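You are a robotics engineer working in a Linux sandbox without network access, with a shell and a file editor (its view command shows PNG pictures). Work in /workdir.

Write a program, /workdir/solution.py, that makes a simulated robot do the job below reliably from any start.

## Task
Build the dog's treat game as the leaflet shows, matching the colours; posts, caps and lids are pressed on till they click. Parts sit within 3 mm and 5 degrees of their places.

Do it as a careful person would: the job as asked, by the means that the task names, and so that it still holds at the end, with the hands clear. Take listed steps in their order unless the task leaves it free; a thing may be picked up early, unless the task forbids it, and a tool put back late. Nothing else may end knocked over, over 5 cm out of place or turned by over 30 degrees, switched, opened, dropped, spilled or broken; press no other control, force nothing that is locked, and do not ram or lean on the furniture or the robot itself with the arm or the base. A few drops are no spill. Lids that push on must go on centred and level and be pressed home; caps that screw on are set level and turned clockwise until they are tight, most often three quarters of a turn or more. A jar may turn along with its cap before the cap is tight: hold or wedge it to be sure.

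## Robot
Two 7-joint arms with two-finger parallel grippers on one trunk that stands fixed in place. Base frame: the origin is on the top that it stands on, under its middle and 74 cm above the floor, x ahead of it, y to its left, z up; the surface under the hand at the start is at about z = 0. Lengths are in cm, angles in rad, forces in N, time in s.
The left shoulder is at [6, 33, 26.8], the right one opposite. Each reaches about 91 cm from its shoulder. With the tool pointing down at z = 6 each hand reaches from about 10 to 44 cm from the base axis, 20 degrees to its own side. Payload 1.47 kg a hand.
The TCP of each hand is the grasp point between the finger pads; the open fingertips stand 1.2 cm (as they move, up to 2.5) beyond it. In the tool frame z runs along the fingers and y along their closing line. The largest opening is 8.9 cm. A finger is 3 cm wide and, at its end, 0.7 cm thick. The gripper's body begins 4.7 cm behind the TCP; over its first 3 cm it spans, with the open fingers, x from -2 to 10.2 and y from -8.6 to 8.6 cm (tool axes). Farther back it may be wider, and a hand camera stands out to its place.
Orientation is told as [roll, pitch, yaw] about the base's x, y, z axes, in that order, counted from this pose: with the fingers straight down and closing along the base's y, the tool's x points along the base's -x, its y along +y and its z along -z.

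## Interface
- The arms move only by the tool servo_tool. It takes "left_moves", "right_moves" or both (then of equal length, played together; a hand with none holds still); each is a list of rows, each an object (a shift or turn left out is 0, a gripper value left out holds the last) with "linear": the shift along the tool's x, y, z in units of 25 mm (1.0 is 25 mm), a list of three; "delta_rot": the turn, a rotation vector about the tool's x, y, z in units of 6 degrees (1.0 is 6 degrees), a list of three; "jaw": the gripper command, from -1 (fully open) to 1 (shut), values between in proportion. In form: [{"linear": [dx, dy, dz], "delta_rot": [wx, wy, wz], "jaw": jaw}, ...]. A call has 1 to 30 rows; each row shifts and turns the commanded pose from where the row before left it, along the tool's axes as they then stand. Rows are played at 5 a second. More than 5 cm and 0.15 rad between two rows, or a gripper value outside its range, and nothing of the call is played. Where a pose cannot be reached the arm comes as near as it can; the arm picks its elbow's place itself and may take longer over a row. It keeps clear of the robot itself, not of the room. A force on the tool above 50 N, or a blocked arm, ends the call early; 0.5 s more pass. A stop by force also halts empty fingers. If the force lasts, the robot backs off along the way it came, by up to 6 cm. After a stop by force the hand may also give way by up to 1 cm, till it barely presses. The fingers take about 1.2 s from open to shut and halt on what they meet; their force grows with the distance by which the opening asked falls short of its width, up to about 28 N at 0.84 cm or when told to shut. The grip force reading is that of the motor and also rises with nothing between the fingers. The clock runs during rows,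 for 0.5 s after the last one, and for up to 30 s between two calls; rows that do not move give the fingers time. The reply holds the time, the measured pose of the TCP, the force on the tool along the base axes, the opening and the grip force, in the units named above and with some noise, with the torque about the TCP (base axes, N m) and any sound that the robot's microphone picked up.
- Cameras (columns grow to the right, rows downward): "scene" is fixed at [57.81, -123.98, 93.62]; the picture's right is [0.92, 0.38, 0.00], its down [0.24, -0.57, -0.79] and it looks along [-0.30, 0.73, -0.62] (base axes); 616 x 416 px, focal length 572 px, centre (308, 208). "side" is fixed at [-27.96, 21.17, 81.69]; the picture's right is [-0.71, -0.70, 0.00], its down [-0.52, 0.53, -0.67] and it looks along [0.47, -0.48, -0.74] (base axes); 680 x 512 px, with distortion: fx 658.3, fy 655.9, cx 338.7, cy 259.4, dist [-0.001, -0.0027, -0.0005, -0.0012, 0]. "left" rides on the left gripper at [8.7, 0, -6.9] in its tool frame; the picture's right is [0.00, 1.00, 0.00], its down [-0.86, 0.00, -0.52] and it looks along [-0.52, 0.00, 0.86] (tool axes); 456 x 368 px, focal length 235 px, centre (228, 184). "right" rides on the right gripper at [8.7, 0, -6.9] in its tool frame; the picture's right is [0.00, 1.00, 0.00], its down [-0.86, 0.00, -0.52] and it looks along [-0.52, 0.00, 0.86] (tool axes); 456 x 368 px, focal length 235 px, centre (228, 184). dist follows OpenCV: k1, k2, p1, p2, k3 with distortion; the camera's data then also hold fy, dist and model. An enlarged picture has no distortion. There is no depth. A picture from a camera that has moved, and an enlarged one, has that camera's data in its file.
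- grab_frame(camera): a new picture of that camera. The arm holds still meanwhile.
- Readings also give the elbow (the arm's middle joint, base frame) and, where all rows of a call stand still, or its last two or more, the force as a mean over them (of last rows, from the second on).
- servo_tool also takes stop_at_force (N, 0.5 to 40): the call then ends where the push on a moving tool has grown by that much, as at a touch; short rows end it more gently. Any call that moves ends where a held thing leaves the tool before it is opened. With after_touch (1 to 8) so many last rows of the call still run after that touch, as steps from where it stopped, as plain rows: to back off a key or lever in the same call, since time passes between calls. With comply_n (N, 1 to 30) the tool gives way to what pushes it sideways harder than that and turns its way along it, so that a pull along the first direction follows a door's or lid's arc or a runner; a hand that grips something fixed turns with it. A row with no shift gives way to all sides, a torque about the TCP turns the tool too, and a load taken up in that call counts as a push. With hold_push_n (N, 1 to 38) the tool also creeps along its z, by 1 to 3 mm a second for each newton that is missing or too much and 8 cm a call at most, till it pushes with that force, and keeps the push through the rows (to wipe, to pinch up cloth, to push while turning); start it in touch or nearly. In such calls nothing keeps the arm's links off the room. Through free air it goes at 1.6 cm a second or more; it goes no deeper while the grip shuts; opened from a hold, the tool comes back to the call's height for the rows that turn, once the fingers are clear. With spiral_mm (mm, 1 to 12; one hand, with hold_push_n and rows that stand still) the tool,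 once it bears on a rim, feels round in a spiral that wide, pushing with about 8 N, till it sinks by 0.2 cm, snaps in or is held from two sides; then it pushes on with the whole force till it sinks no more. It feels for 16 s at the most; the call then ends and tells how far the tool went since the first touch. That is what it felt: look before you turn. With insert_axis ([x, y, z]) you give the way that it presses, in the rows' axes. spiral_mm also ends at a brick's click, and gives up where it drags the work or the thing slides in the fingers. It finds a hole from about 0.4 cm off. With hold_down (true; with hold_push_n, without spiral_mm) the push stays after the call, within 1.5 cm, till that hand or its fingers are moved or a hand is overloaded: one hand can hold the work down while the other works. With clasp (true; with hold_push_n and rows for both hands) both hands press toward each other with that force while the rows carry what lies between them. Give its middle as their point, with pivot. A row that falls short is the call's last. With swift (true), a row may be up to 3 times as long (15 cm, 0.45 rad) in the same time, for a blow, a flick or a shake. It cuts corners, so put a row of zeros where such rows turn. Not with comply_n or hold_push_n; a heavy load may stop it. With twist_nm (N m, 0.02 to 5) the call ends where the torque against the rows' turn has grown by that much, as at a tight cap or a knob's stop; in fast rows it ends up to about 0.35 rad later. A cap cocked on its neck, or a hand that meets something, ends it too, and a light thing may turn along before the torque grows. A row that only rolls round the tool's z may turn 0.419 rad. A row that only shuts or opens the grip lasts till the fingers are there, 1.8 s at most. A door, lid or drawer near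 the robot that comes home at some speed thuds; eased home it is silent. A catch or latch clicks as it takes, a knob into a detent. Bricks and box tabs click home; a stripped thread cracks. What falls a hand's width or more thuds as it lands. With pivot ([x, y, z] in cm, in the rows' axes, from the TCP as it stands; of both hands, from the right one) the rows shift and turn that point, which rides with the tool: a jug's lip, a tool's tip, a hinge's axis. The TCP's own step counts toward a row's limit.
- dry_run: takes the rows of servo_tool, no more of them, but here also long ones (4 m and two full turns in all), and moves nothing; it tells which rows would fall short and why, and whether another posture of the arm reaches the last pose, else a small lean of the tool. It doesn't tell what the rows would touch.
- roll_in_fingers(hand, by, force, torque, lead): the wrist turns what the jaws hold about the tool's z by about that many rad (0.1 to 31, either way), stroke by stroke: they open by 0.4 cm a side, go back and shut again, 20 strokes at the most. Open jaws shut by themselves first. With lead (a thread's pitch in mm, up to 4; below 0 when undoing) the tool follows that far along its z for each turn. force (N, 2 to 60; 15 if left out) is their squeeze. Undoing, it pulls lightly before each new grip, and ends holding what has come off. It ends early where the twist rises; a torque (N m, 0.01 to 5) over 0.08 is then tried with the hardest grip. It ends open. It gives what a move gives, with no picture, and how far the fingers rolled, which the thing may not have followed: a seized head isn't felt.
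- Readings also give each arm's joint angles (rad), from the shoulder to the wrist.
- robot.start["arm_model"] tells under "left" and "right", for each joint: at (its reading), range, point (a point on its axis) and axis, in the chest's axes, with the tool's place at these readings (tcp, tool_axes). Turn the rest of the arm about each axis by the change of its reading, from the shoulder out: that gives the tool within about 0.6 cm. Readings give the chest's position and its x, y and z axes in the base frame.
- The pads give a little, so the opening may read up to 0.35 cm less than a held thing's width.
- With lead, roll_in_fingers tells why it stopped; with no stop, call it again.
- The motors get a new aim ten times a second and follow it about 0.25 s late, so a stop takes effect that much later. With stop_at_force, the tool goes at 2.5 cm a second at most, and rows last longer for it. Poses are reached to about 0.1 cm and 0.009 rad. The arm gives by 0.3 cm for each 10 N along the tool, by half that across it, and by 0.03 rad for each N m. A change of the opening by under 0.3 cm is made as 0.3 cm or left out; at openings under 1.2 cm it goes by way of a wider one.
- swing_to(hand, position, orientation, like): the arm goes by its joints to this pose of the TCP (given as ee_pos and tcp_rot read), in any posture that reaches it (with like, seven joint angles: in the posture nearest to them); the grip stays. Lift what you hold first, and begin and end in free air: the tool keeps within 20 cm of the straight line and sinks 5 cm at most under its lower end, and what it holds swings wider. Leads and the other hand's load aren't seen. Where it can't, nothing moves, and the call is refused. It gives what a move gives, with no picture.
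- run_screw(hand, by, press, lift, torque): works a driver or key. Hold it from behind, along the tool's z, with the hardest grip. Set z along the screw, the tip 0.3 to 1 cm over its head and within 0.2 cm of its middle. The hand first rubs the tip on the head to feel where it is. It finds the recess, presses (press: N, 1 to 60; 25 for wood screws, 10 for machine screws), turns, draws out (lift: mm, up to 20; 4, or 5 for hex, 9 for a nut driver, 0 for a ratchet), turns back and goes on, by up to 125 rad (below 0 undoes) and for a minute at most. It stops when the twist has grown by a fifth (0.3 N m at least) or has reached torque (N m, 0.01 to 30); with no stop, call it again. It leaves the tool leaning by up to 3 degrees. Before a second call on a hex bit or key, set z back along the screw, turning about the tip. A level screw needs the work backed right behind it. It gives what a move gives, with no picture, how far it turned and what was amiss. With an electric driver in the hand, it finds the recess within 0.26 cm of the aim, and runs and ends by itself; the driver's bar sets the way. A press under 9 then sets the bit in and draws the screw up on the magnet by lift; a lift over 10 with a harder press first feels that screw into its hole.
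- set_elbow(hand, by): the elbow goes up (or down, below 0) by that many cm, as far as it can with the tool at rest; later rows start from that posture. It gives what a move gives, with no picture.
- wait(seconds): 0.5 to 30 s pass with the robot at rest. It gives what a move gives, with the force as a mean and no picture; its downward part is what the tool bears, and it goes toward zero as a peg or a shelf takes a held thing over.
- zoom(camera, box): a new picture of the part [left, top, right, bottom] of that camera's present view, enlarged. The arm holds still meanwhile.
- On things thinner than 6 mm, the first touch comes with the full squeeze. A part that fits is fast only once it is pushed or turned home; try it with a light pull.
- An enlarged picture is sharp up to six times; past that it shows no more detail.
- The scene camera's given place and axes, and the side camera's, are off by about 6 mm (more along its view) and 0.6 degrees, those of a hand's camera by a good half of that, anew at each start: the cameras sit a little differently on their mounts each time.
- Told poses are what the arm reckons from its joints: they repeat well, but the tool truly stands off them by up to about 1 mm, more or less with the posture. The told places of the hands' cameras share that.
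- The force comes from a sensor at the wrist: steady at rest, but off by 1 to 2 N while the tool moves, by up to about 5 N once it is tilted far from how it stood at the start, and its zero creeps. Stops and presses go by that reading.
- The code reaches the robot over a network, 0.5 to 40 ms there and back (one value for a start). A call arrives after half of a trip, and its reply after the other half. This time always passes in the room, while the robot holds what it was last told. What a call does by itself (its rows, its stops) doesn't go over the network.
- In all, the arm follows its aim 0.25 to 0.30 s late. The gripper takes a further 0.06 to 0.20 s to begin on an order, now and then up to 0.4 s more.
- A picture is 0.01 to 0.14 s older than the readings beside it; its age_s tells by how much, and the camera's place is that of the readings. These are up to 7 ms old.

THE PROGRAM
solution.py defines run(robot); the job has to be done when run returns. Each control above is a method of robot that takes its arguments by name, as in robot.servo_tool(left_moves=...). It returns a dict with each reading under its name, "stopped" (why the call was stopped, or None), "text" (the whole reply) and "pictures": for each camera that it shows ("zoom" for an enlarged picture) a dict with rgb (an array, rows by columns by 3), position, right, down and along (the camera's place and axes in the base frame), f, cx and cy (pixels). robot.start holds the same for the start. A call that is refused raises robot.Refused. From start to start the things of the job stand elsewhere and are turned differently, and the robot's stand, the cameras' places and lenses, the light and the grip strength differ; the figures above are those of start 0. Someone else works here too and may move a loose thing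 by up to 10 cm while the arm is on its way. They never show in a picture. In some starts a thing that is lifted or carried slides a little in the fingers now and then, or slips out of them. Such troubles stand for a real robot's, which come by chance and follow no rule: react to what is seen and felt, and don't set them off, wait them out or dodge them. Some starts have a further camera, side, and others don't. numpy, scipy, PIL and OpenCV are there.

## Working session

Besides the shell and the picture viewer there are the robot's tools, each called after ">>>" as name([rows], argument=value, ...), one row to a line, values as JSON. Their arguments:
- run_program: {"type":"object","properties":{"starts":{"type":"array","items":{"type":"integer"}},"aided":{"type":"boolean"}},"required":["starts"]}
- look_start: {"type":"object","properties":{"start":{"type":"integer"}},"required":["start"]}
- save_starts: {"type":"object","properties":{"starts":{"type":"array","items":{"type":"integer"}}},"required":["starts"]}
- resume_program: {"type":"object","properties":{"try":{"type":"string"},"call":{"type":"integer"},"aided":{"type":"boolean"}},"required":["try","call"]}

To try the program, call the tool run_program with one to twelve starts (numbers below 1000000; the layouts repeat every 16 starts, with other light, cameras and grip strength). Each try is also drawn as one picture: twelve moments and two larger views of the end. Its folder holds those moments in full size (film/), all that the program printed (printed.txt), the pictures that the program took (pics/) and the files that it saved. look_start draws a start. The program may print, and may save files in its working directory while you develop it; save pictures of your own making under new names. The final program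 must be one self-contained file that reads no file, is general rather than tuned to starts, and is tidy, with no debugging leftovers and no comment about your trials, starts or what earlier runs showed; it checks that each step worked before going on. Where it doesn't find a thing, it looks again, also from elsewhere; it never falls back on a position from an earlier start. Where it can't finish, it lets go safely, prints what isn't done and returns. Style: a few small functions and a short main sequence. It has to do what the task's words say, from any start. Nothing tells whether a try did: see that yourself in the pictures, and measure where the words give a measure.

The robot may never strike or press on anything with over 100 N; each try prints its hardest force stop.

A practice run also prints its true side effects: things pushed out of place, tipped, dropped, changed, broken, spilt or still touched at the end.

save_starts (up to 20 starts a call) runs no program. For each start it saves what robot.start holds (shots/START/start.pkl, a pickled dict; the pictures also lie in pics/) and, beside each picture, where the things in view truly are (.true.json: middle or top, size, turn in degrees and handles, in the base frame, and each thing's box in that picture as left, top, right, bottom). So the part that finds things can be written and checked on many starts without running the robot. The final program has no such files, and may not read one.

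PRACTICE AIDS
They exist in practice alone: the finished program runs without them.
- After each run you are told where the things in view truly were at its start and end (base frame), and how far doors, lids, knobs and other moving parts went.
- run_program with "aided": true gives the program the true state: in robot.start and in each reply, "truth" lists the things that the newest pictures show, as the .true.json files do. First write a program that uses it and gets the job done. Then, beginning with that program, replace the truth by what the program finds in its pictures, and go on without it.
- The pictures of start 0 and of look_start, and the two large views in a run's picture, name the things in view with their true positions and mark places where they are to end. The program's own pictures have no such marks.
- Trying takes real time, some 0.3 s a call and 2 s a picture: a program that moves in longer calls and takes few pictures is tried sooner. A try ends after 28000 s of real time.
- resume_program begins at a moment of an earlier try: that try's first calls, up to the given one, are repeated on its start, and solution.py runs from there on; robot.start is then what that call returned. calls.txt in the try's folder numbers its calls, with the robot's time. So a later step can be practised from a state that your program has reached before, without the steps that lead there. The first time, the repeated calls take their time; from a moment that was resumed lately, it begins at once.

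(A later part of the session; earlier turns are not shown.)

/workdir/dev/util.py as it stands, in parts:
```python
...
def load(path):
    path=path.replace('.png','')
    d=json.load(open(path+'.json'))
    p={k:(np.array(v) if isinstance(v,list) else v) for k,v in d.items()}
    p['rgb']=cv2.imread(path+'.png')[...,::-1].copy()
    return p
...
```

```bash
cd /workdir && python3 - <<'E'
import pickle,numpy as np
C=pickle.load(open('dev/inhand.pkl','rb'))
for kind in ('post','tube','cap','lid','cup'):
    print(kind,sorted([c['low'] for c in C if c['name'].endswith(kind) and c['low']])[::-1][:22])
E
cat dev/s2.py; for s in 67 68 77; do python3 dev/s2.py runs/024_start$s | tail -60 | cut -c1-220; done
```

```text
post [-8.81, -9.03, -13.22, -13.86, -14.51, -15.28, -16.81, -16.95, -17.0, -17.08, -17.12, -17.14, -17.16, -17.16, -17.18, -17.23, -17.24, -17.24, -17.27, -17.27, -17.34, -17.35]
tube [2.33, 1.96, 1.93, -22.93, -25.43, -25.45, -25.51, -25.52, -25.58, -25.58, -25.64, -25.65, -25.71, -25.72, -25.75, -25.81, -25.81, -25.82, -25.85, -25.86, -25.86, -25.86]
cap [3.54, 2.98, 1.48, 1.18, -0.04, -0.39, -1.0, -1.19, -1.69, -4.92, -5.51, -7.24, -7.78, -9.26, -9.31, -9.45, -9.5, -9.51, -9.59, -9.73, -10.08, -10.09]
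lid [0.8, 0.05, -1.9, -2.2, -4.47, -4.67, -4.91, -5.61, -5.68, -7.49, -7.78, -8.01, -8.29, -8.31, -8.4, -8.43, -8.47, -8.49, -8.51, -8.52, -8.52, -8.54]
cup [-0.38, -0.91, -1.37, -1.68, -2.16, -3.33, -3.9, -6.37, -6.97, -7.73, -7.73, -7.84, -7.97, -8.0, -8.03, -8.12, -8.15, -8.18, -8.29, -8.51, -8.53, -8.7]
import sys,re,glob
for d in sorted(glob.glob(f'runs/{sys.argv[1]}_start*')):
    L=open(d+'/log.txt').read().split('\n'); cur=None; out=[]
    for i,l in enumerate(L):
        if l.startswith('TROUBLE'):
            w='D' if 'test drop' in l else 'S' if 'slipped' in l else 'F' if 'force on' in l else 'B' if 'blocked' in l else 'N' if 'no hand' in l else 'short' if 'fell short' in l else 'x'
            name=re.search(r't=[\d.]+ (\w+ (?:post|cap|lid|cup)|tube|None)',l).group(1)
            if name!=cur: out.append('\n   '+name+':'); cur=name
            out.append(w)
        elif cur and l.startswith('    truth'): out.append('@'+l.split()[-1]+('b' if float(re.search(r'\[\s*\S+\s+\S+\s+(\S+?)\s*\]',L[i-1]).group(1))>3.2 and l.split()[-1]!='0' else ''))
        elif cur and l.startswith('last look'):
            p=[x for x in L[i-3:i] if x.startswith('plan')]
            if p: m=re.search(r'(left|right) (\S+) (True|False)',p[-1]); out.append(f"{m.group(1)[0]}{float(m.group(2))+10:.0f}{m.group(3)[0]}")
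        elif cur and l.startswith('BLOCKER'): out.append('BLK')
        elif l.startswith('=====') and cur and cur not in l: cur=None
    print(d[-7:],*out)
```

```bash
cd /workdir && python3 dev/s2.py 024; python3 dev/s2.py 018 | head -60; cat dev/t12.py
```

```text
start67 
   yellow post: D @88 l30F l0T 
   tube: D @79 x @106 @95 l38F l2T 
   red cap: short @1b 
   orange lid: D @6b l2T l26F l1T 
   green cup: D @110 N @109 r70F B B @109 l55F l29F l29F l29F l29F l29F x @115 l37F l16F short @2 l7T l2T D @117 l30F l15F l2T l2T D @113 l63F F @113 r65F F @117 r71F F @117 l73F F @112 l81F F @113 r79F F @117 r85F F
start68 
   red post: D @91 r28F r15F r0T 
   yellow post: D @90 r67F r16F r0T 
   tube: D @89 r67F F @90 r70F F @90 r74F F @89 r41F F @90 r43F r18F F @95 r23F F @95 r25F r14F r0T r1T D @103b @91b r14F r1T S @96 r24F r15F x @95 r19F r2T 
   yellow cap: x @1 r1T 
   orange lid: D @178 r56F S @177 r31F r12F S @178 r31F S @178 r31F S @177 r31F r24F r24F r24F r31F r24F x @90 r24F r24F r31F r24F r24F r24F x @90 r24F r24F r24F r24F r24F r24F x
start69 
   yellow post: D @90 l23F S @90 l12F l1T short @0 
   blue post: D @89 r45F F @90 r47F F @90 F @90 r49F S @89 r53F x @90 r58F r13F r43F r34F r15F r0T 
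   tube: D @90 BLK r7F r52F r2T r2T 
   orange lid: D @2 r1T r2T D @179 F @178 r64F r12F r1T
start71 
   red post: S @91 r35F r13F x @89 r43F F @89 r43F F @90 r51F F @90 r54F S @88 r53F r0T 
   yellow post: D @91b r17F r0T 
   blue post: D @90b r33F r13F r0T 
   red cap: D @90 r13F r1T 
   orange lid: D @178 r31F r24F l12F l1T l3T D @1 r1T x @41b r7F r1T
start72 
   yellow post: D @0 r1T 
   tube: D @107 @8b @102b @95 r30F S @95 r31F r13F r0T 
   yellow cap: D @1 r1T 
   orange lid: D @178 r61F r12F r1T 
   green cup: D @116 r18F x @116 r18F r2T S @2 r1T r3T r1T D @0 r2T
start73 
   red post: D @90 BLK x @90 BLK x @90 l13F l42F l33F l14F l0T 
   yellow post: D @90 l16F l1T S @88 l12F l1T 
   blue post: x @91 r33F D @90 r26F r13F S @89 r13F r0T 
   orange lid: S @2 r1T
start74 
   yellow post: x @88b r17F r0T 
   blue post: D @90 l16F l2T short @0 
   tube: D @4b @95 r13F r1T 
   orange lid: D @179 r30F r11F r1T 
   green cup: D @103b N @88b short @88b short @72b short @87b short @87b short @72b short
start77 
   yellow cap: D @78b N @111b N @178b N @127b N @177b x @176b x @180b x
start10 
   yellow post: D @90b x @90b x @90b x @90b x @90b x @90b l25F l10T 
   blue post: D @91 r38F r21F r10T 
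   tube: x @0 r10T r13T D @95 x @95 x @95 x @95 x @95 x @95 x @95 x
start12 
   yellow post: D @0 r10T 
   blue post: D @89 r20F r45F r69F x @90 x @90 r35F r21F r11T 
   tube: D @91 r22F r11T r11T 
   yellow cap: D @179 r44F r20F r11T 
   orange lid: D @179 r42F r30F r30F r30F r30F r30F x @91 r30F r30F r30F r30F r30F r30F x @90 r30F r30F r30F r30F r30F r30F x @90 r30F B @179 r43F r30F r30F r30F r43F r20F x @1 r11T r12T 
   green cup: x @1 r18T r17T
start13 
   red post: D @90b r24F r10T 
   tube: D @17b r13T r10T D @0 r10T x F F F F F F F
start14 
   red post: D @91 N @91 x @91 x @91 x @91 x @91 r37F l23F l10T 
   tube: D @90 r21F r12T 
   red cap: D @178 r42F r20F r11T 
   orange lid: D @178 r42F r42F r21F r11T r12T D @178 r42F B @179 r43F l31F l20F l14T short @1 r11T 
   green cup: D @116 r37F S @116 r26F B @116 r28F r13T r18T r18T
_start2 
   yellow cap: D @89 r76F F @90 l75F r20F r11T 
   orange lid: D @1 r11T r11T
_start3 
   blue post: D @90 l39F l22F l14T 
   tube: D @94 l114F x @91 x @95 x @95 x @92 x @95 x @92 l110F F
_start7 
   red post: S @103 r25F r10T 
   red cap: D @91 r27F r11T 
   yellow cap: D @90 F @90 r31F r11T 
   orange lid: D @177 r42F r20F r11T r11T D @1 r13T 
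   green cup: D @2 r12F r11F r11F r11F r11F r11F x @1 r12F r11F r11F r11F r11F r11F x @0 r12F r11F r11F r11F r11F r11F x @0 r11F r11F r11F r11F r11F r11F x @1 r11F r11F r11F r11F r11F S @117 r36F r36F r36F r36F r36F r36F x @116 r36F S
_start9 
   red post: D @89 r19F r10T 
   yellow post: x @90 r42F r18F B @90 r20F r11T 
   blue post: D @90 N @90 N @90 N @90 N @90 N @90 N @90 N
exec(open('/workdir/dev/lib.py').read())
Arm.reaches=lambda s,p:True; Arm.park=lambda s,c:setattr(s,'parked',True)
for f in sys.argv[1:]:
    b,p,tr=load_bench(f)
    for a in b.arms: a.mishaps=[]; a.load=None
    t0=time.time(); print('##',f,p,p.centre(),p.pose[:3,2],bool(p.base))
    try:
      for i in range(6):
        pl=plan_move(b,p,(True,False),False); pl.arm.parked=False
        if pl.final: break
        p.pose=pl.release@inv(pl.grasp)@p.pose; p.settle(0.7); print('   ->',p.centre(),p.pose[:3,2])
    except Trouble as t: print('FAIL',t)
    print(f'   {time.time()-t0:.1f}s')
```

```bash
cd /workdir && grep -n "TROUBLE\|^plan\|no reach\|truth\|   !\|DROP" runs/024_start77/log.txt | tail -42 | cut -c1-200; echo; grep -n "TROUBLE\|^plan\|no reach\|truth\|   !\|DROP" runs/024_start74/log.txt | tail -32 | cut -c1-200; echo;  grep -n "TROUBLE\|^plan\|no reach\|truth\|   !\|DROP" runs/024_start67/log.txt | tail -32 | cut -c1-200
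```

```text
418:plan yellow cap left 364.44 False [54.52 -1.24  5.56 -1.28  0.29  0.09] [36.   -0.74  2.98  1.3  -0.29  0.08]
425:no reach left 415.75 [54.14 -1.24  5.45 -1.29  0.5   0.14] [36.   -1.3   2.64  1.3   1.01 -0.28] True
426:no reach left 423.75 [54.14 -1.24  5.45 -1.29  0.5   0.14] [36.   -1.3   2.64  1.3   1.01 -0.28] True
427:no reach left 431.75 [54.14 -1.24  5.45 -1.29  0.5   0.14] [36.   -1.3   2.64  1.3   1.01 -0.28] True
428:no reach left 439.75 [54.14 -1.24  5.45 -1.29  0.5   0.14] [36.   -1.3   2.64  1.3   1.01 -0.28] True
429:no reach left 447.75 [54.14 -1.24  5.45 -1.29  0.5   0.14] [36.   -1.3   2.64  1.3   1.01 -0.28] True
430:no reach left 455.75 [54.14 -1.24  5.45 -1.29  0.5   0.14] [36.   -1.3   2.64  1.3   1.01 -0.28] True
431:no reach left 463.75 [54.14 -1.24  5.45 -1.29  0.5   0.14] [36.   -1.3   2.64  1.3   1.01 -0.28] True
432:no reach left 471.75 [54.14 -1.24  5.45 -1.29  0.5   0.14] [36.   -1.3   2.64  1.3   1.01 -0.28] True
433:plan yellow cap right 145.19 False [23.8   0.74  5.11 -1.7  -1.04  0.13] [42.    1.3   2.98 -1.3   0.5   0.14]
434:TROUBLE 7 t=904.1 yellow cap it was not made out
442:    truth yellow post cap [-0.04 -0.18 -0.43] 180 180
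445:no reach left 331.26 [54.84 -1.25  5.78  1.87  0.57  0.18] [36.   -0.74  3.08  1.3   0.58 -0.16] True
446:no reach left 339.26 [54.84 -1.25  5.78  1.87  0.57  0.18] [36.   -0.74  3.08  1.3   0.58 -0.16] True
447:no reach left 347.26 [54.84 -1.25  5.78  1.87  0.57  0.18] [36.   -0.74  3.08  1.3   0.58 -0.16] True
448:no reach left 355.26 [54.84 -1.25  5.78  1.87  0.57  0.18] [36.   -0.74  3.08  1.3   0.58 -0.16] True
449:no reach left 363.26 [54.84 -1.25  5.78  1.87  0.57  0.18] [36.   -0.74  3.08  1.3   0.58 -0.16] True
450:no reach left 371.26 [54.84 -1.25  5.78  1.87  0.57  0.18] [36.   -0.74  3.08  1.3   0.58 -0.16] True
451:no reach left 379.26 [54.84 -1.25  5.78  1.87  0.57  0.18] [36.   -0.74  3.08  1.3   0.58 -0.16] True
452:no reach left 387.26 [54.84 -1.25  5.78  1.87  0.57  0.18] [36.   -0.74  3.08  1.3   0.58 -0.16] True
453:plan yellow cap right 78.16 False [22.9   0.72  5.45 -1.68 -1.04  0.11] [42.    1.3   2.98 -1.3   0.5   0.14]
460:plan yellow cap left 407.50 False [54.43 -1.24  5.66 -1.28  0.29  0.09] [36.   -0.74  2.98  1.3  -0.29  0.08]
467:no reach left 479.17 [54.13 -1.24  5.43 -1.29  0.5   0.14] [36.   -1.3   2.64  1.3   1.01 -0.28] True
468:no reach left 487.17 [54.13 -1.24  5.43 -1.29  0.5   0.14] [36.   -1.3   2.64  1.3   1.01 -0.28] True
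469:no reach left 495.17 [54.13 -1.24  5.43 -1.29  0.5   0.14] [36.   -1.3   2.64  1.3   1.01 -0.28] True
470:no reach left 503.17 [54.13 -1.24  5.43 -1.29  0.5   0.14] [36.   -1.3   2.64  1.3   1.01 -0.28] True
471:no reach left 511.17 [54.13 -1.24  5.43 -1.29  0.5   0.14] [36.   -1.3   2.64  1.3   1.01 -0.28] True
472:no reach left 519.17 [54.13 -1.24  5.43 -1.29  0.5   0.14] [36.   -1.3   2.64  1.3   1.01 -0.28] True
473:no reach left 527.17 [54.13 -1.24  5.43 -1.29  0.5   0.14] [36.   -1.3   2.64  1.3   1.01 -0.28] True
474:no reach left 535.17 [54.13 -1.24  5.43 -1.29  0.5   0.14] [36.   -1.3   2.64  1.3   1.01 -0.28] True
475:plan yellow cap right 145.50 False [23.82  0.74  5.1  -1.7  -1.04  0.13] [42.    1.3   2.98 -1.3   0.5   0.14]
482:plan yellow cap left 450.81 False [54.48 -1.24  5.58 -1.28  0.29  0.09] [36.   -0.74  2.98  1.3  -0.29  0.08]
489:no reach left 543.21 [54.13 -1.24  5.44 -1.29  0.5   0.14] [36.   -1.3   2.64  1.3   1.01 -0.28] True
490:no reach left 551.21 [54.13 -1.24  5.44 -1.29  0.5   0.14] [36.   -1.3   2.64  1.3   1.01 -0.28] True
491:no reach left 559.21 [54.13 -1.24  5.44 -1.29  0.5   0.14] [36.   -1.3   2.64  1.3   1.01 -0.28] True
492:no reach left 567.21 [54.13 -1.24  5.44 -1.29  0.5   0.14] [36.   -1.3   2.64  1.3   1.01 -0.28] True
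493:no reach left 575.21 [54.13 -1.24  5.44 -1.29  0.5   0.14] [36.   -1.3   2.64  1.3   1.01 -0.28] True
494:no reach left 583.21 [54.13 -1.24  5.44 -1.29  0.5   0.14] [36.   -1.3   2.64  1.3   1.01 -0.28] True
495:no reach left 591.21 [54.13 -1.24  5.44 -1.29  0.5   0.14] [36.   -1.3   2.64  1.3   1.01 -0.28] True
496:no reach left 599.21 [54.13 -1.24  5.44 -1.29  0.5   0.14] [36.   -1.3   2.64  1.3   1.01 -0.28] True
497:plan yellow cap right 145.60 False [23.82  0.74  5.1  -1.7  -1.04  0.14] [42.    1.3   2.98 -1.3   0.5   0.14]
498:TROUBLE 8 t=1053.5 yellow cap it was not made out

541:    truth green cup [-0.07 -0.04 -0.06] 103 103
544:no reach left 125.01 [60.14 -1.34  5.08 -0.49  0.14  0.26] [49.   -0.74  3.32  0.   -0.    0.3 ] True
545:plan green cup left 128.05 False [60.14 -1.34  5.08  2.65  0.14  0.26] [49.   -0.74  3.32 -0.   -0.   -0.3 ]
550:no reach left 145.44 [60.08 -1.34  4.97  2.65  0.14  0.26] [49.   -0.74  3.32 -0.   -0.   -0.3 ] False
551:no reach left 146.49 [60.08 -1.34  4.97  2.65  0.14  0.26] [36.   -1.02  3.32  1.3   0.29 -0.08] False
552:no reach left 146.72 [60.08 -1.34  4.97  2.65  0.14  0.26] [36.   -1.02  3.32 -1.3  -0.29 -0.08] False
553:no reach left 147.26 [60.08 -1.34  4.97  2.65  0.14  0.26] [49.   -0.74  3.32 -1.3  -0.29 -0.08] False
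554:no reach left 150.71 [60.08 -1.34  4.97  2.65  0.14  0.26] [49.   -0.6   3.32 -0.   -0.   -0.3 ] False
555:no reach left 151.95 [60.08 -1.34  4.97  2.65  0.14  0.26] [36.   -0.88  3.32  1.3   0.29 -0.08] False
556:no reach left 154.56 [60.08 -1.34  4.97  2.65  0.14  0.26] [36.   -0.88  3.32 -1.3  -0.29 -0.08] False
557:no reach left 157.87 [60.08 -1.34  4.97  2.65  0.14  0.26] [49.   -0.74  3.32 -1.3  -0.29 -0.08] False
558:TROUBLE 7 t=1304.3 green cup no hand can move it
568:    truth green cup [0.03 0.15 0.28] 103 88
571:plan green cup left 125.97 False [60.17 -1.34  5.28 -0.48  0.14  0.27] [49.   -0.74  3.57  0.   -0.    0.3 ]
572:TROUBLE 8 t=1355.7 green cup the left hand fell short of its aim
582:    truth green cup [0.01 0.18 0.3 ] 103 88
585:plan green cup left 131.32 False [60.13 -1.34  5.3  -0.48  0.14  0.27] [49.   -0.74  3.57  0.   -0.    0.3 ]
586:TROUBLE 9 t=1394.0 green cup the left hand fell short of its aim
596:    truth green cup [-0.03  0.04 -0.27] 103 72
599:plan green cup left 157.11 False [60.21 -1.34  4.04  2.67  0.07  0.13] [49.   -0.74  4.04 -0.   -0.   -0.15]
600:TROUBLE 10 t=1433.5 green cup the left hand fell short of its aim
610:    truth green cup [0.03 0.18 0.48] 103 87
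613:plan green cup left 136.90 False [60.15 -1.34  5.48  2.65  0.14  0.27] [49.   -0.74  3.6   0.   -0.   -0.3 ]
614:TROUBLE 11 t=1476.5 green cup the left hand fell short of its aim
624:    truth green cup [0.02 0.14 0.25] 103 87
627:no reach left 136.91 [60.19 -1.34  5.25 -0.49  0.14  0.27] [49.   -0.74  3.6   0.   -0.    0.3 ] True
628:plan green cup left 141.19 False [60.19 -1.34  5.25  2.65  0.14  0.27] [49.   -0.74  3.6   0.   -0.   -0.3 ]
629:TROUBLE 12 t=1522.4 green cup the left hand fell short of its aim
630:   ! t=1527.0 stopped in row 5 (left hand): the arm was blocked (arm near the other arm); the commanded pose is now the meas []
640:    truth green cup [-0.05 -0.01 -0.44] 103 72
643:plan green cup left 170.07 False [60.25 -1.35  4.06  2.66  0.07  0.13] [49.   -0.74  4.06 -0.   -0.   -0.15]
644:TROUBLE 13 t=1566.7 green cup the left hand fell short of its aim

708:plan green cup left -8.42 True [38.45 -1.11  5.7  -0.06 -0.    0.  ] [41.91 -0.78  7.7   1.59 -0.    0.  ]
710:   ! t=1825.2  ['heard: thud']
711:DROP green cup 10 [28.61 -0.01 23.35]
712:TROUBLE 13 t=1827.5 green cup test drop
722:    truth green cup [-0.07  0.07  0.04] 117 113
725:plan green cup left 62.90 False [44.15 -1.05  2.83 -0.18 -0.16 -0.89] [49.   -1.3   3.73 -0.   -0.    0.67]
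730:plan green cup left 53.44 False [43.99 -1.05  2.65 -0.18 -0.16 -0.89] [49.   -1.3   3.74 -0.   -0.    0.67]
732:TROUBLE 14 t=1871.8 green cup stopped in row 8 (left hand): the force on the tool changed by as much as was asked; the commanded pose now lies on the row's line, as far along as the tool got
742:    truth green cup [-0.03  0.08  0.09] 117 113
745:plan green cup right 67.30 False [35.25  0.9   2.83 -2.14 -0.76  0.49] [49.    1.3   3.73  0.   -0.    0.67]
750:plan green cup right 55.11 False [35.15  0.9   2.62 -2.14 -0.76  0.48] [49.    1.3   3.74  0.   -0.    0.67]
752:TROUBLE 15 t=1928.4 green cup stopped in row 8 (right hand): the force on the tool changed by as much as was asked; the commanded pose now lies on the row's line, as far along as the tool got
762:    truth green cup [-0.13 -0.04 -0.04] 117 117
765:plan green cup right 70.03 False [35.16  0.9   2.68 -2.14 -0.89  0.56] [49.    1.3   3.87  0.   -0.    0.52]
770:plan green cup right 61.19 False [35.27  0.91  2.57 -2.14 -0.88  0.57] [49.    1.3   3.87  0.   -0.    0.52]
772:TROUBLE 16 t=1984.0 green cup stopped in row 6 (right hand): the force on the tool changed by as much as was asked; the commanded pose now lies on the row's line, as far along as the tool got
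782:    truth green cup [-0.12 -0.04 -0.04] 117 117
785:plan green cup left 75.68 False [44.22 -1.06  2.83 -0.18 -0.16 -0.89] [49.   -0.32  3.73  0.   -0.    0.67]
790:plan green cup left 63.08 False [44.01 -1.05  2.64 -0.18 -0.16 -0.89] [49.   -0.32  3.74  0.   -0.    0.67]
792:TROUBLE 17 t=2040.7 green cup stopped in row 8 (left hand): the force on the tool changed by as much as was asked; the commanded pose now lies on the row's line, as far along as the tool got
802:    truth green cup [-0.03  0.06  0.13] 117 112
805:plan green cup left 80.05 False [44.17 -1.05  2.83 -0.19 -0.17 -0.88] [49.   -0.32  3.73 -0.   -0.    0.67]
810:plan green cup left 71.13 False [44.03 -1.05  2.63 -0.18 -0.16 -0.89] [49.   -0.32  3.74  0.   -0.    0.67]
812:TROUBLE 18 t=2089.5 green cup stopped in row 7 (left hand): the force on the tool changed by as much as was asked; the commanded pose now lies on the row's line, as far along as the tool got
822:    truth green cup [-0.06  0.07  0.1 ] 117 113
825:plan green cup right 81.22 False [35.29  0.9   2.68 -2.14 -0.89  0.56] [49.    1.3   3.86  0.   -0.    0.52]
830:plan green cup right 68.84 False [35.17  0.9   2.7  -2.13 -0.76  0.48] [49.    1.3   3.74  0.   -0.    0.67]
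832:TROUBLE 19 t=2146.8 green cup stopped in row 7 (right hand): the force on the tool changed by as much as was asked; the commanded pose now lies on the row's line, as far along as the tool got
842:    truth green cup [-0.12 -0.03  0.04] 117 117
845:plan green cup right 84.16 False [35.17  0.9   2.68 -2.14 -0.88  0.57] [49.    1.3   3.87  0.   -0.    0.52]
850:plan green cup right 75.14 False [35.24  0.91  2.56 -2.14 -0.89  0.56] [49.    1.3   3.87  0.   -0.    0.52]
852:TROUBLE 20 t=2203.4 green cup stopped in row 6 (right hand): the force on the tool changed by as much as was asked; the commanded pose now lies on the row's line, as far along as the tool got
```

```bash
cd /workdir && grep -n "TROUBLE\|^plan\|no reach\|truth\|set down\|^orient" runs/024_start68/log.txt | tail -26 | cut -c1-200; ls runs/024_start68/*.pkl | wc -l; n=$(ls runs/024_start68/*.pkl | wc -l); python3 dev/t12.py runs/024_start68/trouble$n.pkl
```

```text
963:    truth orange lid [0.05 0.1  0.09] 90 90
966:plan orange lid right 23.53 False [48.95  0.88  3.56 -1.31  0.    0.  ] [49.    0.88  3.56 -1.3   0.    0.  ]
969:orient orange lid [ 0.    0.   -0.03 -0.02]
971:plan orange lid right 13.51 False [48.96  0.88  3.76 -1.3   0.    0.  ] [49.    0.88  3.56 -1.3   0.    0.  ]
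974:set down [0.08 0.01 0.15] [ 0.76  0.38  0.12  2.16 -0.08  0.61  1.36]
975:plan orange lid right 23.52 False [49.01  0.88  3.56 -1.3  -0.    0.  ] [49.    0.88  3.56 -1.3  -0.    0.  ]
978:orient orange lid [ 0.    0.   -0.03 -0.02]
980:plan orange lid right 13.50 False [49.14  0.88  3.77 -1.3  -0.   -0.  ] [49.    0.88  3.56 -1.3  -0.    0.  ]
983:set down [-0.03  0.06  0.2 ] [ 0.72  0.38  0.16  2.16 -0.1   0.62  1.38]
984:plan orange lid right 23.52 False [49.    0.88  3.56 -1.3  -0.    0.  ] [49.    0.88  3.56 -1.3  -0.    0.  ]
987:orient orange lid [ 0.    0.   -0.03 -0.02]
989:plan orange lid right 13.50 False [49.08  0.88  3.78 -1.3   0.    0.  ] [49.    0.88  3.56 -1.3   0.    0.  ]
992:set down [0.03 0.11 0.22] [ 0.69  0.38  0.19  2.16 -0.12  0.61  1.38]
993:plan orange lid right 23.52 False [49.01  0.88  3.56 -1.3   0.    0.  ] [49.    0.88  3.56 -1.3   0.    0.  ]
996:orient orange lid [ 0.    0.   -0.02 -0.02]
998:plan orange lid right 13.52 False [49.18  0.88  3.72 -1.3   0.   -0.  ] [49.    0.88  3.56 -1.3   0.    0.  ]
1001:set down [-0.01  0.03  0.16] [ 0.67  0.38  0.21  2.16 -0.13  0.61  1.4 ]
1002:plan orange lid right 23.52 False [48.98  0.88  3.56 -1.3  -0.    0.  ] [49.    0.88  3.56 -1.3  -0.    0.  ]
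1005:orient orange lid [ 0.    0.   -0.02 -0.02]
1007:plan orange lid right 13.52 False [49.09  0.88  3.72 -1.3   0.    0.  ] [49.    0.88  3.56 -1.3   0.    0.  ]
1010:set down [-0.01 -0.01  0.19] [ 0.66  0.38  0.22  2.16 -0.15  0.61  1.41]
1011:plan orange lid right 23.52 False [49.    0.88  3.56 -1.3   0.    0.  ] [49.    0.88  3.56 -1.3   0.    0.  ]
1014:orient orange lid [ 0.    0.   -0.03 -0.02]
1016:plan orange lid right 13.50 False [49.04  0.88  3.79 -1.3   0.    0.  ] [49.    0.88  3.56 -1.3   0.    0.  ]
1019:set down [0.1  0.04 0.17] [ 0.65  0.39  0.23  2.15 -0.15  0.62  1.41]
1020:TROUBLE 21 t=2782.6 orange lid it did not stand up
21
## runs/024_start68/trouble21.pkl orange lid [36.44  5.12  2.5 ] [ 0.91 -0.41  0.  ] False
plan orange lid right 23.52 False [49.01  0.88  3.56 -1.3  -0.    0.  ] [49.    0.88  3.56 -1.3  -0.    0.  ]
   -> [36.4   5.13  2.5 ] [ 0.91 -0.41  0.  ]
plan orange lid right 23.52 False [49.    0.88  3.56 -1.3  -0.    0.  ] [49.    0.88  3.56 -1.3  -0.    0.  ]
   -> [36.4   5.13  2.5 ] [ 0.91 -0.41  0.  ]
plan orange lid right 23.52 False [49.    0.88  3.56 -1.3  -0.    0.  ] [49.    0.88  3.56 -1.3  -0.    0.  ]
   -> [36.4   5.13  2.5 ] [ 0.91 -0.41  0.  ]
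plan orange lid right 23.52 False [49.    0.88  3.56 -1.3  -0.    0.  ] [49.    0.88  3.56 -1.3  -0.    0.  ]
   -> [36.4   5.13  2.5 ] [ 0.91 -0.41  0.  ]
plan orange lid right 23.52 False [49.    0.88  3.56 -1.3  -0.    0.  ] [49.    0.88  3.56 -1.3  -0.    0.  ]
   -> [36.4   5.13  2.5 ] [ 0.91 -0.41  0.  ]
plan orange lid right 23.52 False [49.    0.88  3.56 -1.3  -0.    0.  ] [49.    0.88  3.56 -1.3  -0.    0.  ]
   -> [36.4   5.13  2.5 ] [ 0.91 -0.41  0.  ]
   5.9s
```

```bash
cd /workdir && grep -c "slipped" runs/020_*/log.txt runs/019_*/log.txt runs/017*/log.txt runs/016*/log.txt 2>/dev/null; grep -h TROUBLE runs/020_*/log.txt | cut -c1-120; cat dev/t10.py
```

```text
runs/020_start50/log.txt:0
runs/020_start51/log.txt:0
runs/020_start54/log.txt:0
runs/020_start55/log.txt:0
runs/020_start58/log.txt:0
runs/020_start60/log.txt:0
runs/020_start61/log.txt:0
runs/020_start62/log.txt:0
runs/019_start7/log.txt:0
runs/017_start0/log.txt:2
runs/017_start12/log.txt:0
runs/017_start14/log.txt:0
runs/017_start3/log.txt:0
runs/017_start7/log.txt:1
runs/017_start9/log.txt:0
runs/016_start1/log.txt:0
runs/016_start14/log.txt:0
runs/016_start5/log.txt:0
runs/016_start9/log.txt:0
TROUBLE 1 t=678.3 orange lid it did not click
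TROUBLE 2 t=751.4 orange lid it does not sit in its place
TROUBLE 3 t=779.0 orange lid it does not sit in its place
TROUBLE 4 t=803.1 orange lid it does not sit in its place
TROUBLE 5 t=827.0 orange lid it does not sit in its place
TROUBLE 6 t=850.9 orange lid it does not sit in its place
TROUBLE 7 t=874.8 orange lid it does not sit in its place
TROUBLE 8 t=898.6 orange lid it does not sit in its place
TROUBLE 1 t=405.3 yellow cap it is not where it was
TROUBLE 2 t=728.5 green cup it did not go in
TROUBLE 3 t=964.1 green cup stopped in row 3 (right hand): the force on the tool changed by as much as was asked; the co
TROUBLE 1 t=727.5 green cup it does not sit in its place
TROUBLE 1 t=497.7 orange lid it is not where it was
TROUBLE 1 t=710.4 green cup it is not where it was
exec(open('/workdir/dev/lib.py').read())
b,p,tr=load_bench(sys.argv[1])
for a in b.arms: a.mishaps=[]
if len(sys.argv)>2: exec(sys.argv[2])
print(p,p.centre(),p.pose[:3,2],[ (a.side,a.parked) for a in b.arms])
for arm in b.arms:
  rows=[]; w=width_of(p); pl=free_places(b,p,arm)
  print(arm.side,'places',[(np.round(arm.polar(T)[[0,1,3]],1).tolist(),round(c)) for T,c in pl[:4]])
  for T,c in grasps(p):
    s=arm.strain(T); cr=max(b.crowding(arm,X,w+2,p) for X in (T,before(T))) if s<np.inf else np.inf
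    rows.append((c+s+cr,c,s,cr,T))
  print('  ',len(rows),'grasps;',sum(r[2]<np.inf for r in rows),'unstrained')
  for tot,c,s,cr,T in sorted(rows,key=lambda r:r[0])[:6]:
    if tot<np.inf:
        pts=np.vstack([moved(T,hand_points(w+2)),moved(arm.wrist(T),WRIST_POINTS)])
        rel=[m+arm.strain(R)+b.crowding(arm,R,w+1,p) for R,m in onto_table(p,T,pl)]
        print(f'   {c:.1f} {s:.1f} crowd {cr:.1f} rel {min(rel+[np.inf]):.1f}',arm.polar(T),[(str(o),round(float(r),1)) for o,r in b.in_the_way(pts,p) if r<1])
```

```bash
cd /workdir && ls dev; for f in dev/x[0-24-9].py; do echo "## $f"; cat $f; done; cat dev/t4.py
```

```text
a.png
b.png
base.py
brief.sh
build.py
c1.py
c2.py
debug.py
e1.py
e10.py
e2.py
e3.py
e4.py
e5.py
e6.py
e7.py
e8.py
e9.py
fix0.npy
inhand.pkl
inhand_o.pkl
lib.py
m.png
m0.png
m1.png
m1.py
m2.png
m2.py
m3.png
m3.py
m4.py
m5.py
mont.py
o1.txt
s1.py
s2.py
sol_012.py
sub.py
summ.py
t1.py
t10.py
t11.py
t12.py
t13.py
t14.py
t15.py
t16.py
t2.py
t3.py
t4.py
t5.py
t6.py
t6v.py
t7.py
t8.py
t9.py
util.py
vis0.py
x1.py
x2.py
x3.py
x4.py
## dev/x1.py
def run(robot):
    arm=Arm(robot,'right')
    r=robot.wait(seconds=3)
    arm.read(r)
    r=robot.grab_frame(camera='right')
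    for t in r.get('truth',[]):
        print(t)
    robot.grab_frame(camera='scene')
## dev/x2.py
import pickle
def run(robot):
    rng=np.random.default_rng(int(abs(robot.start['pictures']['scene']['position'][0])*1000))
    bench=Bench(robot); survey(bench)
    data=[]
    def snap(arm,tag,zoom=None):
        arm.read(robot.wait(seconds=0.6))
        r=robot.grab_frame(camera=arm.side); p=r['pictures'][arm.side]
        data.append(dict(tag=tag,pic=p,pose=arm.pose,gap=arm.gap,mount=arm.mount_error,truth=r['truth'],board=bench.board.pose))
        return r['truth'],View(p,arm)
    order=[bench.parts[i] for i in rng.permutation(13)]
    for k,part in enumerate(order):
        try:
            if part.pose is None: continue
            was=part.centre()
            plan=aim(bench,part,alike(part,bench.seat(part))); arm=plan.arm
            held=pick(part,plan)
            arm.go(shift(z=3)@arm.pose,step=1)
            above=shift(z=part.kind.hover+part.kind.depth)@plan.release
            if part.name in('cap','lid','cup') and rng.random()<0.6:
                r,a,_,tw=arm.polar(arm.pose)[:4]
                arm.travel(arm.from_polar(max(r,40),a,30,0),30)
                arm.go(arm.pose@turn(y=1.45)); arm.go(shift(z=-10)@arm.pose)
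                rows=rows_along([arm.pose,shift(z=3)@arm.pose@turn(y=0.4)],3.5,0.13)
                rows[0]['jaw']=-1; arm.play(rows); how='flip'
                arm.go(shift(z=10)@arm.pose)
            else:
                poses=arm.arc(arm.pose,above,max(21,part.kind.grip+18))
                rows=rows_along([arm.pose,*poses],3.5,0.13)
                n=int(rng.integers(3,len(rows)-3)); rows=rows[:n+4]; rows[n]['jaw']=-1
                arm.play(rows); how=f'natural {n}'
            spot=arm.pose[:3,3]*(1,1,0)
            arm.read(robot.wait(seconds=2)); arm.grip(0)
            arm.travel(arm.from_polar(np.clip(arm.polar(pose(spot))[0]-10,24,60),arm.polar(pose(spot))[1],36,0,0,-0.45),36)
            tr,v=snap(arm,f'{k} {part} over')
            name=str(part).replace('cap','post cap').replace('tube','treat tube')
            c=[t for t in tr if t['name']==name and all(o.pose is None or norm(o.centre()-t['centre'])>1.5 for o in bench.parts if o is not part and o.name==part.name)]
            if not c: log(part,how,'lost'); part.pose=None; continue
            t=min(c,key=lambda t:norm(np.array(t['centre'])-spot)); log(part,how,spot,t)
            r,a=arm.polar(pose(t['centre']))[:2]
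            for tw in (0,1.5):
                arm.travel(arm.from_polar(max(r,20),a,21,tw),21)
                tr,v=snap(arm,f'{k} {part} near')
                uv=np.clip(v.project(np.array(t['centre'])+box((-1,1),(-1,1),(-1,1))*(6 if part.name in('post','tube') else 3)),0,v.size)
                size=v.size*np.clip((np.ptp(uv,axis=0)/v.size).max(),0.2,1); corner=np.clip((uv.min(0)+uv.max(0)-size)/2,0,v.size-size)
                z=robot.zoom(camera=arm.side,box=[int(q) for q in (*corner,*(corner+size))])
                data.append(dict(data[-1],tag=f'{k} {part} zoom',pic=z['pictures']['zoom'],target=t))
            part.pose=pose(t['centre'])@shift(*-part.middle) if t['tilt']<20 else pose(t['centre'])@turn(x=1.57)@shift(*-part.middle)
            arm.raise_elbow()
        except Trouble as e:
            log(part,'trouble',e)
            for arm in bench.arms:
                if not arm.parked: arm.grip(8); arm.move(shift(z=max(0,28-arm.pose[2,3]))@arm.pose)
        pickle.dump(data,open('data.pkl','wb'))
## dev/x4.py
def run(robot):
    import re
    b=Bench(robot); L,R=b.arms
    for a in b.arms: a.move(shift(z=10)@a.pose); a.grip(2)
    L.travel(L.from_polar(28,0.25,45),42)
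    R.travel(R.from_polar(35,-0.5,30),42); R.raise_elbow()
    def dry(poses):
        t=robot.dry_run(right_moves=rows_along([R.pose,*poses],100,3))['text']
        if 'every row is in reach' in t: return 'ok'
        m=re.findall(r'row (\d+): (.*?)[;(].*?short by ([\d.]+) cm',t)
        return '+'.join(f"r{a}{'B' if 'body' in w else w[:12].replace(' ','')}{s}" for a,w,s in m[:2]) or t[:80]
    for gp in ([29.96,-0.45,5.86,1.07,0.66,-0.36],[47.71,-0.66,6.08,0,0,-0.75]):
      G=R.from_polar(*gp); R.travel(shift(z=8)@before(G),32); log('at',R.joints)
      for r in (12.0,12.6,13.2):
        for tilt in (0.6,0.75,0.9):
          out=[]
          for tw in (-1.62,-1.75,-1.88,-2.0):
            T=hand_pose(R.from_polar(r,0.19,8)[:3,3],0.19+tw,tilt); x,y,_=moved(T,(0,0,-8))
            out.append(f"{np.hypot(x-6,y+33):.1f} "+dry([G,*R.arc(G,T,30)])+'/'+dry([G,*R.arc(G,shift(z=12)@T,24),shift(z=8)@T,shift(z=4)@T,T]))
          log(r,tilt,' | '.join(out))
exec(open('/workdir/dev/lib.py').read())
def log(*a):
    global last; last=a
class R:
    class Refused(Exception): pass
Arm.read=lambda s,r:None; Arm.reaches=lambda s,p:True; Arm.arc=lambda *a:[]; Arm.park=lambda s,c:setattr(s,'parked',True)
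R.start=None
class Free:
    free=np.ones((3,3),np.float32)
    def project(s,p): return np.ones((len(p),2))
for s in map(int,sys.argv[1:]):
    t0=time.time(); b=Bench(R); b.overviews=[Free()]; b.arms[0].parked=True
    f=sorted(glob.glob(f'runs/*_start{s}/trouble1.pkl'))
    if f: b.overviews=load_bench(f[-1])[0].overviews
    for a in b.arms: a.pose=np.eye(4)
    tr=truth(s)
    def P(q): return pose([*q['centre'][:2],0],(0,0,np.radians(q['yaw'])))
    b.board.pose=P([t for t in tr if 'board' in t['name']][0])
    for p in b.parts:
        q=[t for t in tr if t['name'].replace('post cap','cap').replace('treat ','')==str(p)][0]; tr.remove(q); p.pose=P(q)
    out=[]
    for p in b.parts:
        try:
            pl=plan_move(b,p,(True,False),False); pl.arm.parked=False
            if last[3]>2.5 or pl.arm.side=='left' or not pl.final: out.append(f"{p.name}{p.colour[0]}/{pl.arm.side[0]}:{last[3]:.0f}{'' if pl.final else 'TABLE'}(t{np.arccos(min(1,-pl.grasp[2,2])):.2f},w{last[6][3]:.1f})")
        except Trouble as t: out.append(f'{p}:FAIL')
        p.base=b.board; p.pose=b.seat(p)
    print(s,'*' if f else '',*out,f'{time.time()-t0:.0f}s')
```

```bash
cd /workdir && for d in runs/020_*; do awk -v d=$d '/^=====/{p=$2" "$3} /^(plan).*True/{pl=$0} /^(dipped|righted)/{a=a" | "$1" "$(NF-5)$(NF-4)} /^lowered/{print d, p, $0; a=""}' $d/log.txt; done | grep -v "post\|tube" | python3 -c "
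import sys,re
for l in sys.stdin:
    z=float(re.findall(r'\[(.*?)\]',l)[1].split()[2])
    if z>-6.5: print(l.strip())
"; grep -n "TROUBLE" runs/020_*/log.txt | grep -i cup
```

```text
runs/020_start50 red cap lowered [ 0.71 -0.71  0.  ] [-0.61  0.27  1.48] [-0.19  0.02 -0.15]
runs/020_start50 red cap lowered [-0.71 -0.71  0.  ] [ 1.07  0.31 -0.04] [0.   0.34 0.07]
runs/020_start50 yellow cap lowered [ 0.71 -0.71  0.  ] [-1.11  0.33 -1.69] [ 0.11  0.33 -0.36]
runs/020_start51 orange lid lowered [1 0 0] [-2.24 -1.35 -1.9 ] [-0.    0.37  0.05]
runs/020_start51 orange lid lowered [-1  0  0] [-0.59  5.42  0.8 ] [ 0.9   0.3  -0.12]
runs/020_start51 orange lid lowered [1 0 0] [ 1.62  0.18 -5.61] [-0.02 -0.    0.14]
runs/020_start55 green cup lowered [-0.71  0.71  0.  ] [-0.39  0.57 -1.68] [-0.16  0.1  -0.06]
runs/020_start55 green cup lowered [-0.71 -0.71  0.  ] [-1.61 -0.99 -0.38] [-0.13 -0.1  -0.15]
runs/020_start55 green cup lowered [-0.71  0.71  0.  ] [-0.43  0.41 -1.37] [ 0.53  0.03 -0.19]
runs/020_start55 green cup lowered [-0.71 -0.71  0.  ] [-0.21 -0.69 -0.91] [ 0.22 -0.11  0.08]
runs/020_start58 blue cap lowered [-0.71  0.71  0.  ] [ 0.55 -0.43 -1.19] [-0.32 -0.17  0.25]
runs/020_start58 blue cap lowered [-0.71 -0.71  0.  ] [ 0.08  0.38 -1.  ] [-0.01 -0.21 -0.1 ]
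runs/020_start62 green cup lowered [-0.71  0.71  0.  ] [-0.82  0.37 -3.9 ] [ 0.24  0.28 -0.11]
runs/020_start55/log.txt:318:TROUBLE 2 t=728.5 green cup it did not go in
runs/020_start55/log.txt:400:TROUBLE 3 t=964.1 green cup stopped in row 3 (right hand): the force on the tool changed by as much as was asked; the commanded pose now lies on the row's line, as far along as the tool got
runs/020_start58/log.txt:321:TROUBLE 1 t=727.5 green cup it does not sit in its place
runs/020_start62/log.txt:291:TROUBLE 1 t=710.4 green cup it is not where it was
```

```bash
cd /workdir && awk '/===== red cap/{c=1} /===== blue cap/{c=0} c' runs/020_start50/log.txt | grep -v "search\|^find\|orient" | cut -c1-210; echo; awk '/===== blue cap/{c=1} /===== orange/{c=0} c' runs/020_start58/log.txt | grep -v "search\|^find\|orient" | cut -c1-210;  sed -n 300,335p runs/020_start58/log.txt | grep -v "search\|^find\|orient" | cut -c1-210
```

```text
===== red cap
plan red cap right 0.89 True [51.95  1.17  2.61  0.05  0.    0.  ] [32.18  0.7  14.33  1.   -0.   -0.  ]
fit#31 t=354.9 red cap 1.00 [26.13 14.62  0.91] 66.19
plan red cap right -9.11 True [51.7   1.17  2.57 -0.02 -0.    0.  ] [32.18  0.7  14.33  1.   -0.   -0.  ]
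last look 1.00 0.04
carry 20.80
fit#32 t=372.7 red cap 0.80 [ 30.55 -12.31  20.02] 96.87 [ 0.04 -0.    2.98][ 0.01 -2.86 -0.18] [-0.04 -0.01  2.69][ 0.22 -0.12 -0.08]
fit#33 t=372.7 board 0.90 [ 27.89 -22.32   1.45] -82.81
fit#34 t=372.7 red post 0.91 [ 30.65 -12.3    6.83] 97.43 [ 0.01 -0.01 -0.01][  -0.02   -0.09 -179.76]
over [ 0.71 -0.71  0.  ] [ 1.   -1.53  4.21] [ 4.97  4.23 -0.02]
dipped [ 0.71 -0.71  0.  ] [ 1.22 -0.34 -1.02] [ 4.23  4.22 -0.01]
righted [ 0.71 -0.71  0.  ] [ 0.31 -0.24  1.14] [0.32 0.02 0.34]
lowered [ 0.71 -0.71  0.  ] [-0.61  0.27  1.48] [-0.19  0.02 -0.15]
fit#35 t=384.8 red cap 0.78 [ 30.53 -12.33  20.  ] 97.39 [ 0.   -0.01  2.97][ 0.13 -2.98  0.05] [ 0.04 -0.    2.98][ 0.01 -2.86 -0.18]
fit#36 t=384.8 board 0.88 [ 27.88 -22.36   1.45] -82.80
fit#37 t=384.8 red post 0.93 [ 30.63 -12.34   6.83] 97.44 [ 0.01 -0.01 -0.02][  -0.04   -0.06 -179.76]
over [-0.71 -0.71  0.  ] [-1.72 -0.77  4.19] [ 4.82 -4.53  0.11]
dipped [-0.71 -0.71  0.  ] [-1.19 -1.43 -1.11] [ 4.82 -4.53  0.11]
righted [-0.71 -0.71  0.  ] [1.02 0.75 0.15] [-0.28  0.05 -0.15]
lowered [-0.71 -0.71  0.  ] [ 1.07  0.31 -0.04] [0.   0.34 0.07]
fit#38 t=396.8 red cap 0.73 [ 30.71 -12.47  20.11] 97.21 [0.   0.01 2.96][ 0.12 -2.72 -0.05] [ 0.   -0.01  2.97][ 0.13 -2.98  0.05]
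fit#39 t=396.8 board 0.88 [ 27.86 -22.38   1.44] -82.72
fit#40 t=396.8 red post 0.93 [ 30.61 -12.35   6.82] 97.58 [ 0.    0.02 -0.01][  -0.07    0.2  -179.7 ]
over [ 0.71 -0.71  0.  ] [ 1.39 -1.34  4.78] [ 4.25  4.48 -0.08]
dipped [ 0.71 -0.71  0.  ] [ 1.82 -1.18 -1.02] [ 4.25  4.48 -0.08]
righted [ 0.71 -0.71  0.  ] [-0.27  0.83 -1.31] [-0.07 -0.01  0.35]
lowered [ 0.71 -0.71  0.  ] [  0.06  -0.27 -10.25] [-0.07 -0.23  0.06]
   ! t=418.9 stopped in row 17 (right hand): the force on the tool changed by as much as was asked; the commanded pose now  ['heard: snap']
pressed 22 0.02 1
fit#41 t=421.2 board 0.87 [ 27.88 -22.4    1.44] -82.69
fit#42 t=421.2 red cap 0.97 [ 30.61 -12.37  12.63] 97.46
error red cap [-0.04 -0.02  0.  ] [-0.01 -0.37  0.15]
===== yellow cap
plan yellow cap right 1.12 True [45.27  1.12  2.5  -0.71  0.   -0.  ] [28.1   0.41 14.31  1.29 -0.   -0.  ]
fit#43 t=431.2 yellow cap 1.00 [25.56  7.96  0.94] 23.95
plan yellow cap right -8.87 True [45.39  1.13  2.6  -0.71  0.   -0.  ] [28.1   0.41 14.32  1.29 -0.   -0.  ]
last look 0.98 0.05
carry 20.78
fit#44 t=448.3 yellow cap 0.99 [ 31.91 -21.82  20.32] 97.41 [-0.03  0.02  2.65][-0.53 -0.4  -0.08] [0.04 0.01 2.65][-0.19  0.27 -0.04]
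fit#45 t=448.3 board 0.97 [ 27.87 -22.36   1.48] -82.80
fit#46 t=448.3 yellow post 0.91 [ 31.83 -21.85   6.92] 97.10 [-0.02 -0.01  0.03][  0.03   0.05 179.9 ]
over [ 0.71 -0.71  0.  ] [ 1.19 -2.35  4.42] [ 4.34  4.46 -0.15]
dipped [ 0.71 -0.71  0.  ] [ 1.85 -2.31 -2.95] [ 4.34  4.35 -0.15]
righted [ 0.71 -0.71  0.  ] [-0.7   0.65 -0.51] [-0.17 -0.07 -0.08]
lowered [ 0.71 -0.71  0.  ] [-1.11  0.33 -1.69] [ 0.11  0.33 -0.36]
fit#47 t=460.9 yellow cap 1.00 [ 31.73 -21.91  20.36] 97.52 [-0.06 -0.    2.68][-0.68 -0.11  0.14] [-0.03  0.02  2.65][-0.53 -0.4  -0.08]
fit#48 t=460.9 board 0.96 [ 27.85 -22.37   1.46] -82.79
fit#49 t=460.9 yellow post 0.91 [ 31.78 -21.85   6.9 ] 97.14 [-0.02 -0.06  0.04][  0.05   0.45 179.93]
over [-0.71 -0.71  0.  ] [-1.08 -0.86  4.72] [ 4.75 -5.01  0.04]
dipped [-0.71 -0.71  0.  ] [-1.72 -1.19 -2.9 ] [ 4.01 -4.15  0.04]
righted [-0.71 -0.71  0.  ] [ 0.35  0.61 -2.63] [ 0.42 -0.07  0.31]
lowered [-0.71 -0.71  0.  ] [  0.23  -0.07 -11.03] [-0.33 -0.07 -0.26]
pressed 22 0.17 0
   ! t=485.3 stopped in row 9 (right hand): the force on the tool changed by as much as was asked; the commanded pose now l ['heard: snap']
pressed 32 0.09 1
fit#50 t=487.5 board 0.97 [ 27.84 -22.23   1.48] -82.73
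fit#51 t=487.5 yellow cap 0.97 [ 31.78 -21.73  12.73] 97.25
error yellow cap [ 0.   -0.01  0.04] [ 0.06 -0.43 -0.02]

===== blue cap
plan blue cap right 1.18 True [34.14  1.15  2.53  0.52 -0.   -0.  ] [23.2   0.05 14.33 -1.46 -0.    0.  ]
fit#43 t=445.5 blue cap 1.00 [19.93 -1.73  0.92] 5.92
plan blue cap right -8.83 True [34.24  1.15  2.58  0.52 -0.   -0.  ] [23.2   0.05 14.33 -1.46 -0.    0.  ]
last look 1.00 0.01
carry 20.82
fit#44 t=465.8 blue cap 1.00 [ 29.13 -31.76  20.29] -170.51 [ 0.03 -0.01  2.71][  0.67  -0.78 -90.14] [ 0.06 -0.    2.7 ][  0.02   0.07 -90.19]
fit#45 t=465.8 board 0.92 [ 23.57 -22.97   1.53] -80.47
fit#46 t=465.8 blue post 0.91 [ 29.11 -31.79   6.9 ] 99.62 [ 0.01 -0.03  0.  ][   0.04   -0.23 -179.91]
over [-0.71  0.71  0.  ] [-1.14  2.11  5.08] [-4.55 -4.92  0.19]
dipped [-0.71  0.71  0.  ] [-2.48  0.91 -2.64] [-4.32 -4.35  0.15]
righted [-0.71  0.71  0.  ] [ 0.49 -0.5  -0.84] [-0.15  0.24  0.02]
lowered [-0.71  0.71  0.  ] [ 0.55 -0.43 -1.19] [-0.32 -0.17  0.25]
fit#47 t=478.5 blue cap 1.00 [ 29.17 -31.83  20.26] -170.66 [ 0.04 -0.02  2.73][  0.47  -0.64 -90.07] [ 0.03 -0.01  2.71][  0.67  -0.78 -90.14]
fit#48 t=478.5 board 0.86 [ 23.55 -22.97   1.52] -80.67
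fit#49 t=478.5 blue post 0.91 [ 29.06 -31.82   6.88] 99.46 [ 0.02 -0.03  0.01][   0.09   -0.3  -179.87]
over [-0.71 -0.71  0.  ] [-1.15 -1.57  5.44] [ 4.52 -4.96 -0.07]
dipped [-0.71 -0.71  0.  ] [-1.82 -0.45 -1.1 ] [ 4.35 -4.5  -0.11]
righted [-0.71 -0.71  0.  ] [ 1.15  1.78 -0.64] [-0.01  0.02  0.01]
lowered [-0.71 -0.71  0.  ] [ 0.08  0.38 -1.  ] [-0.01 -0.21 -0.1 ]
fit#50 t=491.3 blue cap 1.00 [ 29.14 -31.8   20.31] -170.12 [0.03 0.   2.71][  0.43  -0.67 -89.99] [ 0.04 -0.02  2.73][  0.47  -0.64 -90.07]
fit#51 t=491.3 board 0.91 [ 23.53 -22.99   1.52] -80.65
fit#52 t=491.3 blue post 0.91 [ 29.07 -31.83   6.89] 99.45 [0.02 0.02 0.01][   0.13    0.1  -179.89]
over [-0.71  0.71  0.  ] [-2.43  1.36  4.71] [-4.27 -4.43  0.07]
dipped [-0.71  0.71  0.  ] [-1.8   1.57 -2.99] [-4.27 -4.43  0.07]
righted [-0.71  0.71  0.  ] [ 1.03 -1.35 -2.8 ] [0.14 0.25 0.07]
lowered [-0.71  0.71  0.  ] [ -0.2   -0.69 -11.74] [ 0.32 -0.43  0.07]
pressed 22 0.10 0
   ! t=516.3 stopped in row 9 (right hand): the force on the tool changed by as much as was asked; the commanded pose now l ['heard: snap']
pressed 32 0.02 1
fit#53 t=518.6 board 0.84 [ 23.52 -22.99   1.53] -80.85
fit#54 t=518.6 blue cap 0.97 [ 29.04 -31.83  12.67] -169.92
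error blue cap [-0.04 -0.05 -0.  ] [0.31 0.01 0.93]
lowered [-0.71  0.71  0.  ] [-0.55  0.96 -9.49] [0.21 0.15 0.12]
fit#70 t=679.6 board 0.86 [ 23.55 -23.05   1.5 ] -80.66
fit#71 t=679.6 green cup 0.79 [ 17.76 -14.26   4.13] -170.57
error green cup [ 0.09 -0.01 -0.07] [0.74 0.41 0.09]
===== green cup
plan green cup right 6.73 True [37.18 -0.68  6.13  0.13  0.06 -0.45] [16.42  0.64  8.06 -1.78 -0.44  0.1 ]
fit#72 t=695.4 green cup 1.00 [ 35.46 -56.44   2.09] -1.71
plan green cup right -3.27 True [37.09 -0.67  5.95  0.12  0.05 -0.45] [16.42  0.64  8.06 -1.78 -0.44  0.1 ]
last look 1.00 0.04
carry 23.83
fit#73 t=712.8 green cup 1.00 [ 19.39 -23.92  16.18] -35.49 [-2.09 -0.    5.61][ 7.03 25.66 29.4 ] [-2.09 -0.02  5.74][ 6.88 25.03 29.55]
fit#74 t=712.8 board 0.95 [ 23.53 -23.01   1.47] -80.68
over [-0.71  0.71  0.  ] [ 2.01 -0.82  4.36] [-4.16 -4.63 -0.15]
dipped [-0.71  0.71  0.  ] [ 0.65 -1.3  -3.65] [-4.39 -4.99  0.45]
righted [-0.71  0.71  0.  ] [-1.09  0.45 -3.91] [-0.11 -0.01 -0.06]
lowered [-0.71  0.71  0.  ] [-0.41  0.34 -8.18] [0.24 0.09 0.11]
fit#75 t=727.5 board 0.91 [ 23.54 -23.03   1.49] -80.69
fit#76 t=727.5 green cup 0.00 [ 19.33 -23.73   3.47] -48.40
TROUBLE 1 t=727.5 green cup it does not sit in its place
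fit#77 t=741.1 board 0.92 [ 23.52 -23.08   1.52] -80.62
fit#78 t=758.2 green cup 0.80 [ 19.37 -23.68   4.05] -132.03 [ 19.35 -23.7    1.75][  -0.88   -0.41 -132.03]
error green cup [-0.06 -0.04 -0.17] [-0.2   0.11 -6.41]
===== green cup
fit#79 t=761.5 board 0.84 [ 23.51 -23.12   1.5 ] -80.72
fit#80 t=761.5 green cup 0.85 [ 19.37 -23.66   4.07] -125.30
error green cup [-0.12 -0.08 -0.13] [ 0.01 -0.26  0.42]
```

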